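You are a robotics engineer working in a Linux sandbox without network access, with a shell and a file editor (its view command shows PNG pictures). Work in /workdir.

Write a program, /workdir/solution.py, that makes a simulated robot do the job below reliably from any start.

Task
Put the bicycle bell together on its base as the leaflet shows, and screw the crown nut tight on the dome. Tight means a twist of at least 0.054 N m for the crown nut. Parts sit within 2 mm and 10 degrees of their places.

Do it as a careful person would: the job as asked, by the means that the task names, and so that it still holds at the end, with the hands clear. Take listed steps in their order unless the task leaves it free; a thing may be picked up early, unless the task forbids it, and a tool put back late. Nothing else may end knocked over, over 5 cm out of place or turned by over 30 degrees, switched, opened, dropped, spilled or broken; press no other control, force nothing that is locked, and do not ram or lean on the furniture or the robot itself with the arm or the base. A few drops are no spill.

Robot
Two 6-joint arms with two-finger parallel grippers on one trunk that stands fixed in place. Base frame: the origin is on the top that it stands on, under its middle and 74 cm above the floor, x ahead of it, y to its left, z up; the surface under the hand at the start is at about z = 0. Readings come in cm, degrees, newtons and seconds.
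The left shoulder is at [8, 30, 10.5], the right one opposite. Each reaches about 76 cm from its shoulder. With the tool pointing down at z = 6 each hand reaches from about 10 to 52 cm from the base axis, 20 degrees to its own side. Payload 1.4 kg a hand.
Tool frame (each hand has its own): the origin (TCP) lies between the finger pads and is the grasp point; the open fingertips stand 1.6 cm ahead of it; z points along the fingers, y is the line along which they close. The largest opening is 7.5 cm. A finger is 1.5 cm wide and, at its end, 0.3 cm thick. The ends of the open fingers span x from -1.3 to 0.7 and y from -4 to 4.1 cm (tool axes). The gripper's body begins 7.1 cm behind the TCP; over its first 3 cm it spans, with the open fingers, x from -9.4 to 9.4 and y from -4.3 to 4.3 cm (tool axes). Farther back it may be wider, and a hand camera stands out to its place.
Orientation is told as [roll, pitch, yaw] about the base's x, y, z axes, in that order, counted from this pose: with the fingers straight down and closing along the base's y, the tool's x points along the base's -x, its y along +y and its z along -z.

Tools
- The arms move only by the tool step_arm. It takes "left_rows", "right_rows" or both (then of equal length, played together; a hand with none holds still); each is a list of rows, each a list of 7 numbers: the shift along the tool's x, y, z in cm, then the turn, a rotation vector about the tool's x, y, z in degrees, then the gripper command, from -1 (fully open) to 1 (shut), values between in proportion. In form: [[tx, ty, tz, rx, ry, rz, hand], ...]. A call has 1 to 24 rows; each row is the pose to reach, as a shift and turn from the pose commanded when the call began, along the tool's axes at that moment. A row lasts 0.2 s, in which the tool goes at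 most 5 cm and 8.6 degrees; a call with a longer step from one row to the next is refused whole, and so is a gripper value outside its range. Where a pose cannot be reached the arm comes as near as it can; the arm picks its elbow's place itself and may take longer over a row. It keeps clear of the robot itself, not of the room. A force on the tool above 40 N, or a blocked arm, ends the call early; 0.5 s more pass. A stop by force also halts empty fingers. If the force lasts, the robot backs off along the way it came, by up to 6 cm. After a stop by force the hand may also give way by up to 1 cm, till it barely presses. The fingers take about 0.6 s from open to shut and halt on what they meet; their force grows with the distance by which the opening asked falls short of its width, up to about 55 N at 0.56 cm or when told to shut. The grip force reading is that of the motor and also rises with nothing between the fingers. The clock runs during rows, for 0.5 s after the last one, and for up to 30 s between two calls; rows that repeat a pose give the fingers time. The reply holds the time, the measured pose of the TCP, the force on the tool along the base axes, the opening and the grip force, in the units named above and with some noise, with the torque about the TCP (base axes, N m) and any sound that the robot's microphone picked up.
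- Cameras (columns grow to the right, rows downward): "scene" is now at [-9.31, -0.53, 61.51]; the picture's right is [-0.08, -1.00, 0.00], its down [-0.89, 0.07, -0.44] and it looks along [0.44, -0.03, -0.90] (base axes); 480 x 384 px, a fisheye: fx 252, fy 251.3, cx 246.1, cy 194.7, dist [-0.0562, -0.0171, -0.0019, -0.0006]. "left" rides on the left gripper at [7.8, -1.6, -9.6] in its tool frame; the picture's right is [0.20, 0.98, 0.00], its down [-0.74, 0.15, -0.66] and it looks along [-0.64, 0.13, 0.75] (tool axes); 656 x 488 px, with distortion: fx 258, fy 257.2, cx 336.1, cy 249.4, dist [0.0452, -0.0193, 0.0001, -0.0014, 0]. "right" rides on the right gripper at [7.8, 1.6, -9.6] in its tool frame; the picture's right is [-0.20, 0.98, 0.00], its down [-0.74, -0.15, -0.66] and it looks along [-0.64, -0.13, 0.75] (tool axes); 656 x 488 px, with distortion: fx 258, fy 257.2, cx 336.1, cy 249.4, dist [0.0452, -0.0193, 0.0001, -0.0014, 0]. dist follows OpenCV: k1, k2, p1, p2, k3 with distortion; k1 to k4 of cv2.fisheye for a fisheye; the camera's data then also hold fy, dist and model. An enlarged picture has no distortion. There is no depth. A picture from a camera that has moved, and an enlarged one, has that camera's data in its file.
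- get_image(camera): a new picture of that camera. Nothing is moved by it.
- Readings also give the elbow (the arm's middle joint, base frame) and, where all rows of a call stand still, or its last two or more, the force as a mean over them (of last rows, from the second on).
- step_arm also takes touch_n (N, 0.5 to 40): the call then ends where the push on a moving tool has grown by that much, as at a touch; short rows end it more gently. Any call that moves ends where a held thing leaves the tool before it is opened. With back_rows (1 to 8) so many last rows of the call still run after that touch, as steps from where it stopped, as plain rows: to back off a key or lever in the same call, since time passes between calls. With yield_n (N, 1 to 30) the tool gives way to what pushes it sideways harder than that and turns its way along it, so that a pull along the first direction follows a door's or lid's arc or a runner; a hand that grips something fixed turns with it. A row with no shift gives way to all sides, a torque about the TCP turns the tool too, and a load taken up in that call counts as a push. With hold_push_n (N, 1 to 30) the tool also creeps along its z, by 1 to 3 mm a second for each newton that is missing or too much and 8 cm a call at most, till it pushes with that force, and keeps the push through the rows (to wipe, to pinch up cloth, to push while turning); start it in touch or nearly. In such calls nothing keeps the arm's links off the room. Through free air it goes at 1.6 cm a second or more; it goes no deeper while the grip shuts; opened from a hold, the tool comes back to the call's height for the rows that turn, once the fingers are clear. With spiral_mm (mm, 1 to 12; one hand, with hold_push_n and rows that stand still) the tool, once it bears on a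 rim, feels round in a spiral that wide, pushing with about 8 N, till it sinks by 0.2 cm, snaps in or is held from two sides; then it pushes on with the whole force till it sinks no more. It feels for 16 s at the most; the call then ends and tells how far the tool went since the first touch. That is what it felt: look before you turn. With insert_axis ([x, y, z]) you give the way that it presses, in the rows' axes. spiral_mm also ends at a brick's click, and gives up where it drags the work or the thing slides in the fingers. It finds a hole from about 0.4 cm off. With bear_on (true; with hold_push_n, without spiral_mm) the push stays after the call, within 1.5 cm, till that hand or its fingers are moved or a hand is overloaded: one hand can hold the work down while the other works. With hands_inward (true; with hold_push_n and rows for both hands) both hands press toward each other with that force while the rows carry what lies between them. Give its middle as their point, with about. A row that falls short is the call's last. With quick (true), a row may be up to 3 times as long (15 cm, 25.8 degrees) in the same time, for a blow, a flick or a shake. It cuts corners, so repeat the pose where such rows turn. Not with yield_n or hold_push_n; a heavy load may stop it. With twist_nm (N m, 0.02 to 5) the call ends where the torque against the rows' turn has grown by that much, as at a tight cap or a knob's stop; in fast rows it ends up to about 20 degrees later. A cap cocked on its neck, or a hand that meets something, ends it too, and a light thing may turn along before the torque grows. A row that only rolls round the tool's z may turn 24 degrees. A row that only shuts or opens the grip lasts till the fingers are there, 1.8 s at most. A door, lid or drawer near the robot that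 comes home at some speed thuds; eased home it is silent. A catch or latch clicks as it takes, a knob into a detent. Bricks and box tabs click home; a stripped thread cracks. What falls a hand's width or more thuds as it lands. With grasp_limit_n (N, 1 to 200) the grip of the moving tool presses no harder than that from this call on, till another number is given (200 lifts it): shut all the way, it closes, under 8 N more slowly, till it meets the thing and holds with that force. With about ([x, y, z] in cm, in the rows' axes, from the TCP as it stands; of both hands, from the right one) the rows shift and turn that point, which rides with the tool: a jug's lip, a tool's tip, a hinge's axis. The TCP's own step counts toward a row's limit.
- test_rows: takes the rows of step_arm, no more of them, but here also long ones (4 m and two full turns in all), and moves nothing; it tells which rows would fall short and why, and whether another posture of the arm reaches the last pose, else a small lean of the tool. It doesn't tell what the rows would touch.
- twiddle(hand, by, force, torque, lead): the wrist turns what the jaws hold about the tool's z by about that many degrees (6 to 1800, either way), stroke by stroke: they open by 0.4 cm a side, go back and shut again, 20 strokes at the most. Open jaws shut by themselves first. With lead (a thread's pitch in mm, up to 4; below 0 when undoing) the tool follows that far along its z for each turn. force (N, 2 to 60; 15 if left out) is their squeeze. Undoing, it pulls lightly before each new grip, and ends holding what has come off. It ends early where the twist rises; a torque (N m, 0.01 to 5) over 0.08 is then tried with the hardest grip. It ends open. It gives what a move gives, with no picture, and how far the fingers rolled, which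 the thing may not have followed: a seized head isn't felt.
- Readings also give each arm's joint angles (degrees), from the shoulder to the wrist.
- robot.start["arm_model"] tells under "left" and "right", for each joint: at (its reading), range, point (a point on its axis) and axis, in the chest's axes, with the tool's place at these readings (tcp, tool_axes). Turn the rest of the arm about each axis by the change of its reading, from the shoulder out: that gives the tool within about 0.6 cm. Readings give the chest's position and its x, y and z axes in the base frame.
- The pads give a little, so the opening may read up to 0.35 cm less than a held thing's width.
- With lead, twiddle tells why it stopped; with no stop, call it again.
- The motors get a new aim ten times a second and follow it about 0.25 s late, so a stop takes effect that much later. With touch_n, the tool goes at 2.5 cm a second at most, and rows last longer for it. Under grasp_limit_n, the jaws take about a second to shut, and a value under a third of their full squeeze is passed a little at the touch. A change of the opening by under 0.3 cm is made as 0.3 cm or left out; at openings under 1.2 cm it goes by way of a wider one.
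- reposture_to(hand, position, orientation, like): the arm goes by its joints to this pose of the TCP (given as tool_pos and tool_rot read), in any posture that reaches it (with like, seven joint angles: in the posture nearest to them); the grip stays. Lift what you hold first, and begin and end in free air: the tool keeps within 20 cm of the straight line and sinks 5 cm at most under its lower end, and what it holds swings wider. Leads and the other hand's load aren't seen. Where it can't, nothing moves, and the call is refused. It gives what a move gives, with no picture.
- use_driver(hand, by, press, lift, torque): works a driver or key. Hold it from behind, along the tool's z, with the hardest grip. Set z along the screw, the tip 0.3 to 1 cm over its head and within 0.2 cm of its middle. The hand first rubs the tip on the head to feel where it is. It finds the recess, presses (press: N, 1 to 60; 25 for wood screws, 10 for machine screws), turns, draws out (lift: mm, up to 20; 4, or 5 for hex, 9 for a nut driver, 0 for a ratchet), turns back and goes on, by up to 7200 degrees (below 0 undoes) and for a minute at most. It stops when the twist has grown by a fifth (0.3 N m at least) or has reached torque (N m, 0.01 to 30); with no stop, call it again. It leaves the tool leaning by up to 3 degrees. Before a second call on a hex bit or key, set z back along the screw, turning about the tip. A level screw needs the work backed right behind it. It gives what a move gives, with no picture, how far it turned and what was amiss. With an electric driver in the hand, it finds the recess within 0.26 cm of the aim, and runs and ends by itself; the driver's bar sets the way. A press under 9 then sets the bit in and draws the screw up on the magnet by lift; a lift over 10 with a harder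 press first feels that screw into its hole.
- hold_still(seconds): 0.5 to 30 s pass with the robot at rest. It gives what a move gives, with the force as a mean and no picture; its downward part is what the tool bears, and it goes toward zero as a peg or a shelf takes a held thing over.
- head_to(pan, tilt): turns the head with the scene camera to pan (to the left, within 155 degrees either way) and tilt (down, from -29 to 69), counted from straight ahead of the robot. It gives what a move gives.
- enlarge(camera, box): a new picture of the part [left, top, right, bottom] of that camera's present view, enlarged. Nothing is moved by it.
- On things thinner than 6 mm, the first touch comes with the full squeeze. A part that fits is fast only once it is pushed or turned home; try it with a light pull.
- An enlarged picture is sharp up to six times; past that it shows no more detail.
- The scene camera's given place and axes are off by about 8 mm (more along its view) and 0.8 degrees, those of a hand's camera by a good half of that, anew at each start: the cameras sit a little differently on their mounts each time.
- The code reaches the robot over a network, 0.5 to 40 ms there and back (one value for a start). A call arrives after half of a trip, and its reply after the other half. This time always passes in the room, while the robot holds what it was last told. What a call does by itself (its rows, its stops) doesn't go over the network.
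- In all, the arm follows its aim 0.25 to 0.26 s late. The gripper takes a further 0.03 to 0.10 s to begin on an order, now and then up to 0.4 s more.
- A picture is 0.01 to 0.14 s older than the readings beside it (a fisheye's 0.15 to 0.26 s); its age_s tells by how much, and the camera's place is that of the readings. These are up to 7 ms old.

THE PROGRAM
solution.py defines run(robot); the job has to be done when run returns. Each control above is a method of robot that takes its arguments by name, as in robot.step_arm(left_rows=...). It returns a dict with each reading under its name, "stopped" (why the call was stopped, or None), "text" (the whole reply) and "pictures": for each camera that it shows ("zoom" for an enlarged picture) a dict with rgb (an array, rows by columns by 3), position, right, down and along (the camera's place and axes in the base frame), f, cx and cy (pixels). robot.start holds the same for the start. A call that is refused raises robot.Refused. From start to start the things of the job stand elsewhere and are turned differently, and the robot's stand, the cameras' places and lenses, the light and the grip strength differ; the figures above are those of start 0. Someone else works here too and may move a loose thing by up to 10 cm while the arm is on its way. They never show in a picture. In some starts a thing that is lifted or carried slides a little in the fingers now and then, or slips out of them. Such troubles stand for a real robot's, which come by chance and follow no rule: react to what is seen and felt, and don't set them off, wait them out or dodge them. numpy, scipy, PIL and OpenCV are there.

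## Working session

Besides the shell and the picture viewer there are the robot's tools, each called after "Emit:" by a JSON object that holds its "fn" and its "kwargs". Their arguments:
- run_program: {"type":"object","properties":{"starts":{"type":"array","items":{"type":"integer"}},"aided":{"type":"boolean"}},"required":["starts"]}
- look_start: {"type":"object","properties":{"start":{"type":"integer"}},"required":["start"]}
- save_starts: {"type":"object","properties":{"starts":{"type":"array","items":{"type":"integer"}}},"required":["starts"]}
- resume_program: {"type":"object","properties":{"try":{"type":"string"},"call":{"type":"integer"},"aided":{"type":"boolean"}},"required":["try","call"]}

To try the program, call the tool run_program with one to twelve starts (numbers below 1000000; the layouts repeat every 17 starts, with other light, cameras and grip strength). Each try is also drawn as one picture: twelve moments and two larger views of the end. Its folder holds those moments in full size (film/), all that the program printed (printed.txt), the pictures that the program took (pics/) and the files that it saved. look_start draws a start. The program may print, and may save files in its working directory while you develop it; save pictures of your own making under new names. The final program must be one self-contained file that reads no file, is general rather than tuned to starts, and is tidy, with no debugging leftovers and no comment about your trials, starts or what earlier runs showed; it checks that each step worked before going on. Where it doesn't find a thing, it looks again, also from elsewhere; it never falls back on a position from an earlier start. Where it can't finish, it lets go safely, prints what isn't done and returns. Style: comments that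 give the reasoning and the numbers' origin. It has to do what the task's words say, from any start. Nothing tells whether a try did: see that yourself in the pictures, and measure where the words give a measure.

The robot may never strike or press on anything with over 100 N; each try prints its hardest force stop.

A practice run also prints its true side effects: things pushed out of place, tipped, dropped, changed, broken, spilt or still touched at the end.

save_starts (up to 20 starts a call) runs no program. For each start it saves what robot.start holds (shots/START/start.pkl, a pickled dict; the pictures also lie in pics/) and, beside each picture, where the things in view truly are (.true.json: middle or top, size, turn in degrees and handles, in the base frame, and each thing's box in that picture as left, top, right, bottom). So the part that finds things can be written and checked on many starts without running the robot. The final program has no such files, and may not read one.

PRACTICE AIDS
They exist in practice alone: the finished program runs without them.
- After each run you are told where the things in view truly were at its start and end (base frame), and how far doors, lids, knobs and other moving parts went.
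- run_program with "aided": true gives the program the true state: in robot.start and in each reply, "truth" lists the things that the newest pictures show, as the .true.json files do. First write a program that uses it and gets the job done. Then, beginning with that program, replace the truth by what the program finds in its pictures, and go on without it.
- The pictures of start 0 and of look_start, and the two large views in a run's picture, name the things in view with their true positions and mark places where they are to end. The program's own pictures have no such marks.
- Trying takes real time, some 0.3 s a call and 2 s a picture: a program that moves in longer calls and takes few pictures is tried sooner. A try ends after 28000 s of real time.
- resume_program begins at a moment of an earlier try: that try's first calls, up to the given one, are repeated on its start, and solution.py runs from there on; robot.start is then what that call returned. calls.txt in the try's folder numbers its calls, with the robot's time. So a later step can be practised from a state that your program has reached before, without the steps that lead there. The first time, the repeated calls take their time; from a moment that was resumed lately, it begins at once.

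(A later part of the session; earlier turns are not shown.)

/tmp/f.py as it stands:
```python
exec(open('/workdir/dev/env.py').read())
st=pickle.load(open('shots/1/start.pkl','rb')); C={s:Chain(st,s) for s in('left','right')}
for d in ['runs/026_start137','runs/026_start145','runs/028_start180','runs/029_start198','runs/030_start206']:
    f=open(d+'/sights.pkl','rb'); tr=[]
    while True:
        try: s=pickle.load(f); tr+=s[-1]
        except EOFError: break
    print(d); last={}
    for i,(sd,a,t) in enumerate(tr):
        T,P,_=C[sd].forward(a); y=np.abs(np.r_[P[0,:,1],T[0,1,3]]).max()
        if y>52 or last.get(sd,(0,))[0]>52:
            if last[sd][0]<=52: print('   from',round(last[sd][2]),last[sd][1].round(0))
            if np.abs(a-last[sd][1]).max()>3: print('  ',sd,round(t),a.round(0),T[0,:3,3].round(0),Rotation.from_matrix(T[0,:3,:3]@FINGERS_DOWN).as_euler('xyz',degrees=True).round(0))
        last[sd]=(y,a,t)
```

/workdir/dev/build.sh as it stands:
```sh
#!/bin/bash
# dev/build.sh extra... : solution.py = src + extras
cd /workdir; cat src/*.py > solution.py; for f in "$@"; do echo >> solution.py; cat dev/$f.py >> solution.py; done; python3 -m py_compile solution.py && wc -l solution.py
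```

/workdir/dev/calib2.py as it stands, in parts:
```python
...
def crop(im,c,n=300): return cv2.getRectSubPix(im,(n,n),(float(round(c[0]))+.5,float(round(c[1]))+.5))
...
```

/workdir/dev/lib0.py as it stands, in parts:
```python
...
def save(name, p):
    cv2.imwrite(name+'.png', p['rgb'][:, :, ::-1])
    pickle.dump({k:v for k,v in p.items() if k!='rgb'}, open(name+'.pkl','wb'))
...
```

```bash
cd /workdir && python3 - <<'EOF'
from PIL import Image, ImageDraw
M=Image.new('RGB',(4*400,3*330))
for k,s in enumerate(range(305,317)):
    im=Image.open(f'runs/036_start{s}/film.png').crop((220,720,440,900)).resize((400,330),Image.LANCZOS)
    ImageDraw.Draw(im).text((4,4),str(s),fill=(255,255,255)); M.paste(im,(k%4*400,k//4*330))
M.save('ends036.png')
EOF
cat > dev/x9.py <<'EOF'
_enl=enlarged; _last={}
class _Spy:
    def __init__(s,r): s.r=r
    def enlarge(s,**k):
        rep=s.r.enlarge(**k)
        for t in rep.get('truth',[]):
            if t['name'] in('keeper link','thumb lever','double gear'):
                v={k:v for k,v in t.items() if 'box' not in k}
                if _last.get(t['name'])!=v: _last[t['name']]=v; log('TRUTH',v)
        return rep
def enlarged(robot,*a): return _enl(_Spy(robot),*a)
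EOF
dev/build.sh x3 x9; awk '{print $2,$4}' runs/036_start308/calls.txt | sed -n '330,520p' | awk '{printf "%s:%s ", $1, substr($2,1,4)}'
```

```text
2779 solution.py
326.9:step 326.9:enla 327.0:enla 329.4:step 330.6:step 331.9:step 332.2:test 337.5:step 339.2:step 339.5:test 343.4:step 343.4:test 343.4:enla 343.5:enla 346.7:step 347.6:step 348.6:step 348.7:enla 348.7:enla 349.9:step 350.9:step 351.8:step 351.8:enla 351.9:enla 353.2:step 354.1:step 355.1:step 356.0:step 356.9:step 357.8:step 357.9:enla 357.9:enla 359.2:step 360.1:step 361.1:step 362.0:step 362.9:step 363.9:step 363.9:enla 363.9:enla 365.2:step 366.1:step 367.1:step 368.0:step 368.9:step 369.9:step 369.9:enla 369.9:enla 371.4:step 371.4:enla 371.5:enla 373.0:step 373.1:enla 373.1:enla 374.4:step 374.4:enla 374.5:enla 375.7:step 378.4:step 378.5:enla 378.5:enla 379.8:step 379.9:enla 379.9:enla 381.4:step 383.4:step 383.4:enla 383.4:enla 385.1:test 389.0:step 389.0:test 393.1:step 393.1:enla 393.2:enla 393.2:enla 393.3:enla 393.3:enla 393.3:enla 393.3:enla 393.3:enla 393.4:enla 393.4:enla 394.3:test 398.7:step 398.7:enla 398.8:enla 401.4:test 405.7:step 407.0:step 407.2:test 412.5:step 413.4:step 413.4:test 413.4:enla 413.5:enla 414.7:step 414.8:enla 414.8:enla 415.8:step 416.8:step 417.7:step 418.6:step 419.5:step 420.5:step 420.5:enla 420.5:enla 422.8:step 423.9:step 425.2:step 425.4:test 428.8:step 429.9:step 431.1:step 432.4:step 433.7:step 433.8:test 437.3:step 437.3:enla 437.4:enla 437.4:enla 437.4:enla 437.4:enla 437.4:enla 437.5:enla 437.5:enla 437.5:enla 437.5:enla 438.4:test 442.6:step 442.6:enla 442.6:enla 448.8:test 452.7:step 452.7:test 452.7:enla 452.8:enla 454.0:test 457.9:step 461.4:step 461.5:test 465.6:step 465.6:test 465.9:test 470.0:step 470.0:test 470.0:enla 470.1:enla 471.5:step 471.5:enla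 471.6:enla 472.8:step 473.7:step 474.6:step 475.6:step 476.5:step 476.5:enla 476.6:enla 477.8:step 478.8:step 479.7:step 479.7:enla 479.8:enla 483.2:step 484.8:step 486.1:step 488.1:step 488.1:test 492.2:step 492.4:test 496.7:step 496.7:enla 496.8:enla 496.8:enla 496.8:enla 496.8:enla 496.9:enla 496.9:enla 496.9:enla 496.9:enla 496.9:enla 497.8:test 502.7:step 502.7:enla 503.0:test 506.5:step 506.6:test 506.6:enla 506.6:enla 507.6:test 511.2:step 511.2:test 
```

View /workdir/ends036.png

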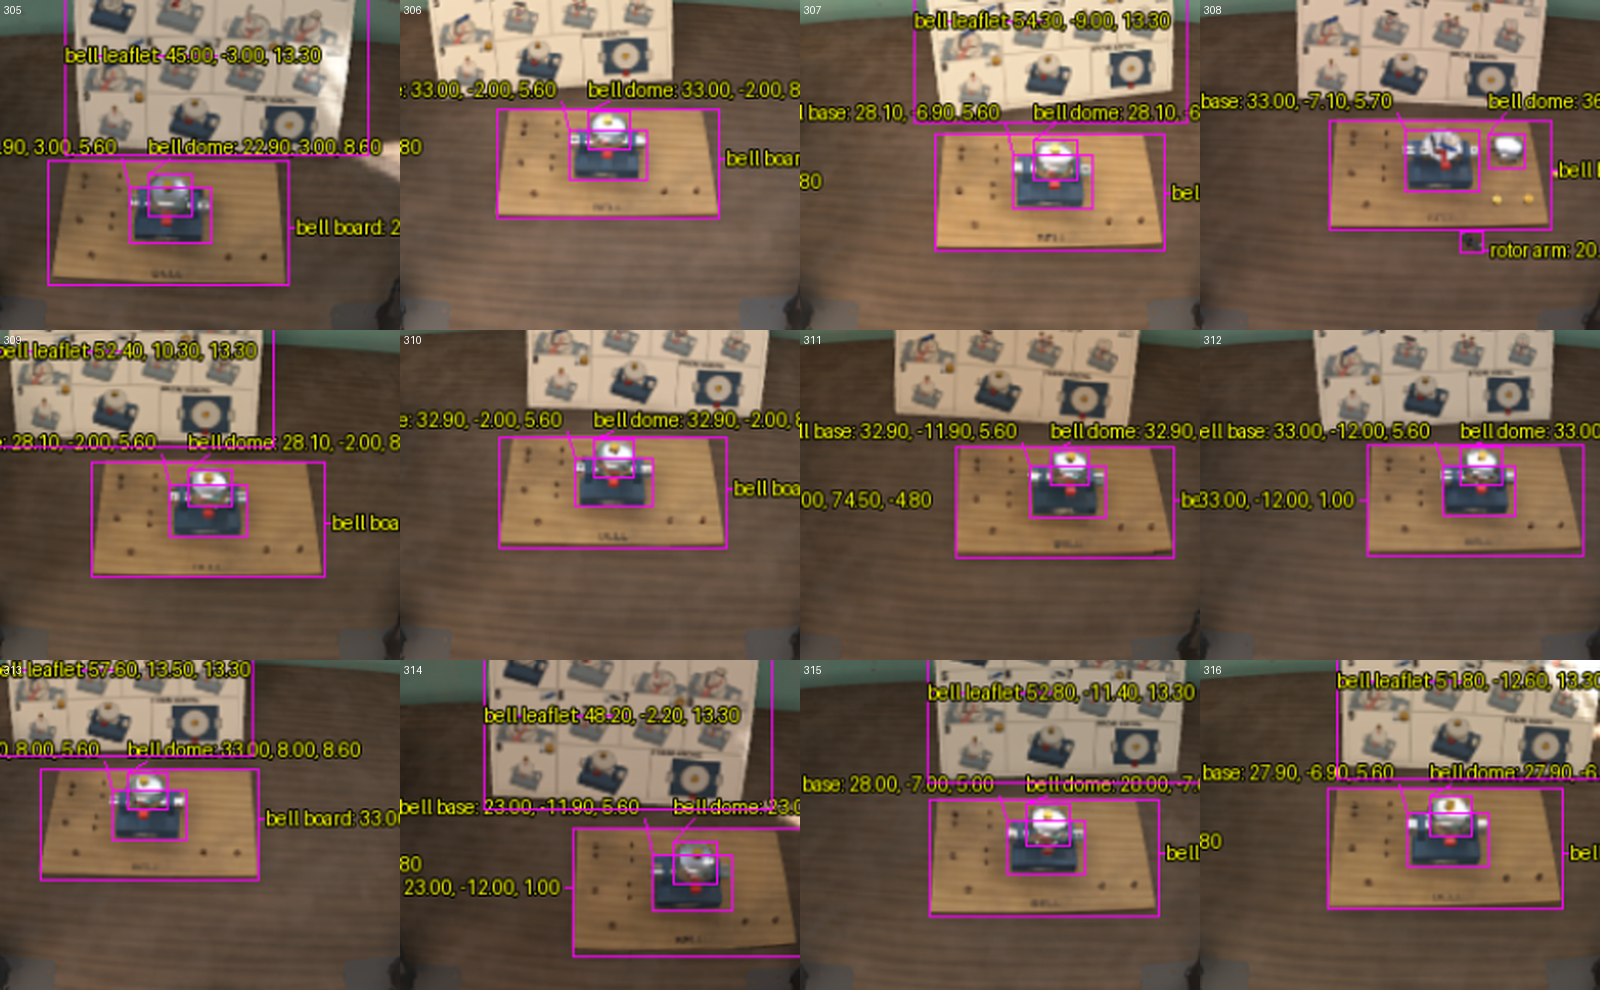

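Emit:
{"fn": "run_program", "kwargs": {"starts": [308], "aided": true}}

```text
start 308: the program ran to its end; ended at 1427 s after 1221 calls; force stops 0; side effects: none; picture: runs/037_start308/film.png
truly, at the start (base frame, cm): thumb lever middle [38.7, 6.5, 2.2], turned -90.0 degrees; lever spring middle [42.2, 14.9, 0.3], turned 38.0 degrees; rotor arm middle [20.5, -11.0, 1.0], turned -133.0 degrees; bell dome middle [36.4, -18.5, 2.0], turned -56.0 degrees; crown nut middle [32.1, -26.5, 0.5], turned -144.0 degrees; bell base middle [33.0, -7.0, 5.6], turned -90.0 degrees; bell board middle [33.0, -7.0, 1.0], turned -90.0 degrees; bell leaflet middle [56.7, -4.8, 13.3], turned -93.0 degrees; inner tube box middle [44.0, 70.0, -4.8], turned -97.0 degrees
truly, at the end (base frame, cm): thumb lever middle [30.9, -7.0, 7.6], turned -93.0 degrees; lever spring middle [33.1, -5.8, 7.7], turned 9.0 degrees; bell dome middle [33.0, -7.0, 8.6], turned -18.0 degrees; crown nut middle [33.0, -7.0, 10.2], turned 104.0 degrees; bell base middle [33.0, -7.0, 5.6], turned -91.0 degrees; bell board middle [33.0, -7.0, 1.0], turned -90.0 degrees; inner tube box middle [44.0, 70.0, -4.8], turned -97.0 degrees
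The crown nut is tight: the wrist felt 0.11 N m.
The bell is put together.
```

```bash
cd /workdir && cp dev/final_036.py solution.py && cmp solution.py runs/036_start316/solution.py && cmp solution.py runs/036_start307/solution.py && echo "same as the tested file" && python3 -m py_compile solution.py && grep -c -E "note\(|open\(|pickle|imwrite|truth" solution.py; cat runs/037_start308/printed.txt; grep -c -E "TROUBLE|left the tool" runs/037_start308/log.txt; grep -h "wrist felt" runs/036_*/printed.txt | sort | uniq -c
```

```text
same as the tested file
0
The crown nut is tight: the wrist felt 0.11 N m.
The bell is put together.
0
      2 The crown nut is tight: the wrist felt 0.11 N m.
      4 The crown nut is tight: the wrist felt 0.13 N m.
      2 The crown nut is tight: the wrist felt 0.14 N m.
      1 The crown nut is tight: the wrist felt 0.15 N m.
      1 The crown nut is tight: the wrist felt 0.16 N m.
      1 The crown nut is tight: the wrist felt 0.20 N m.
```

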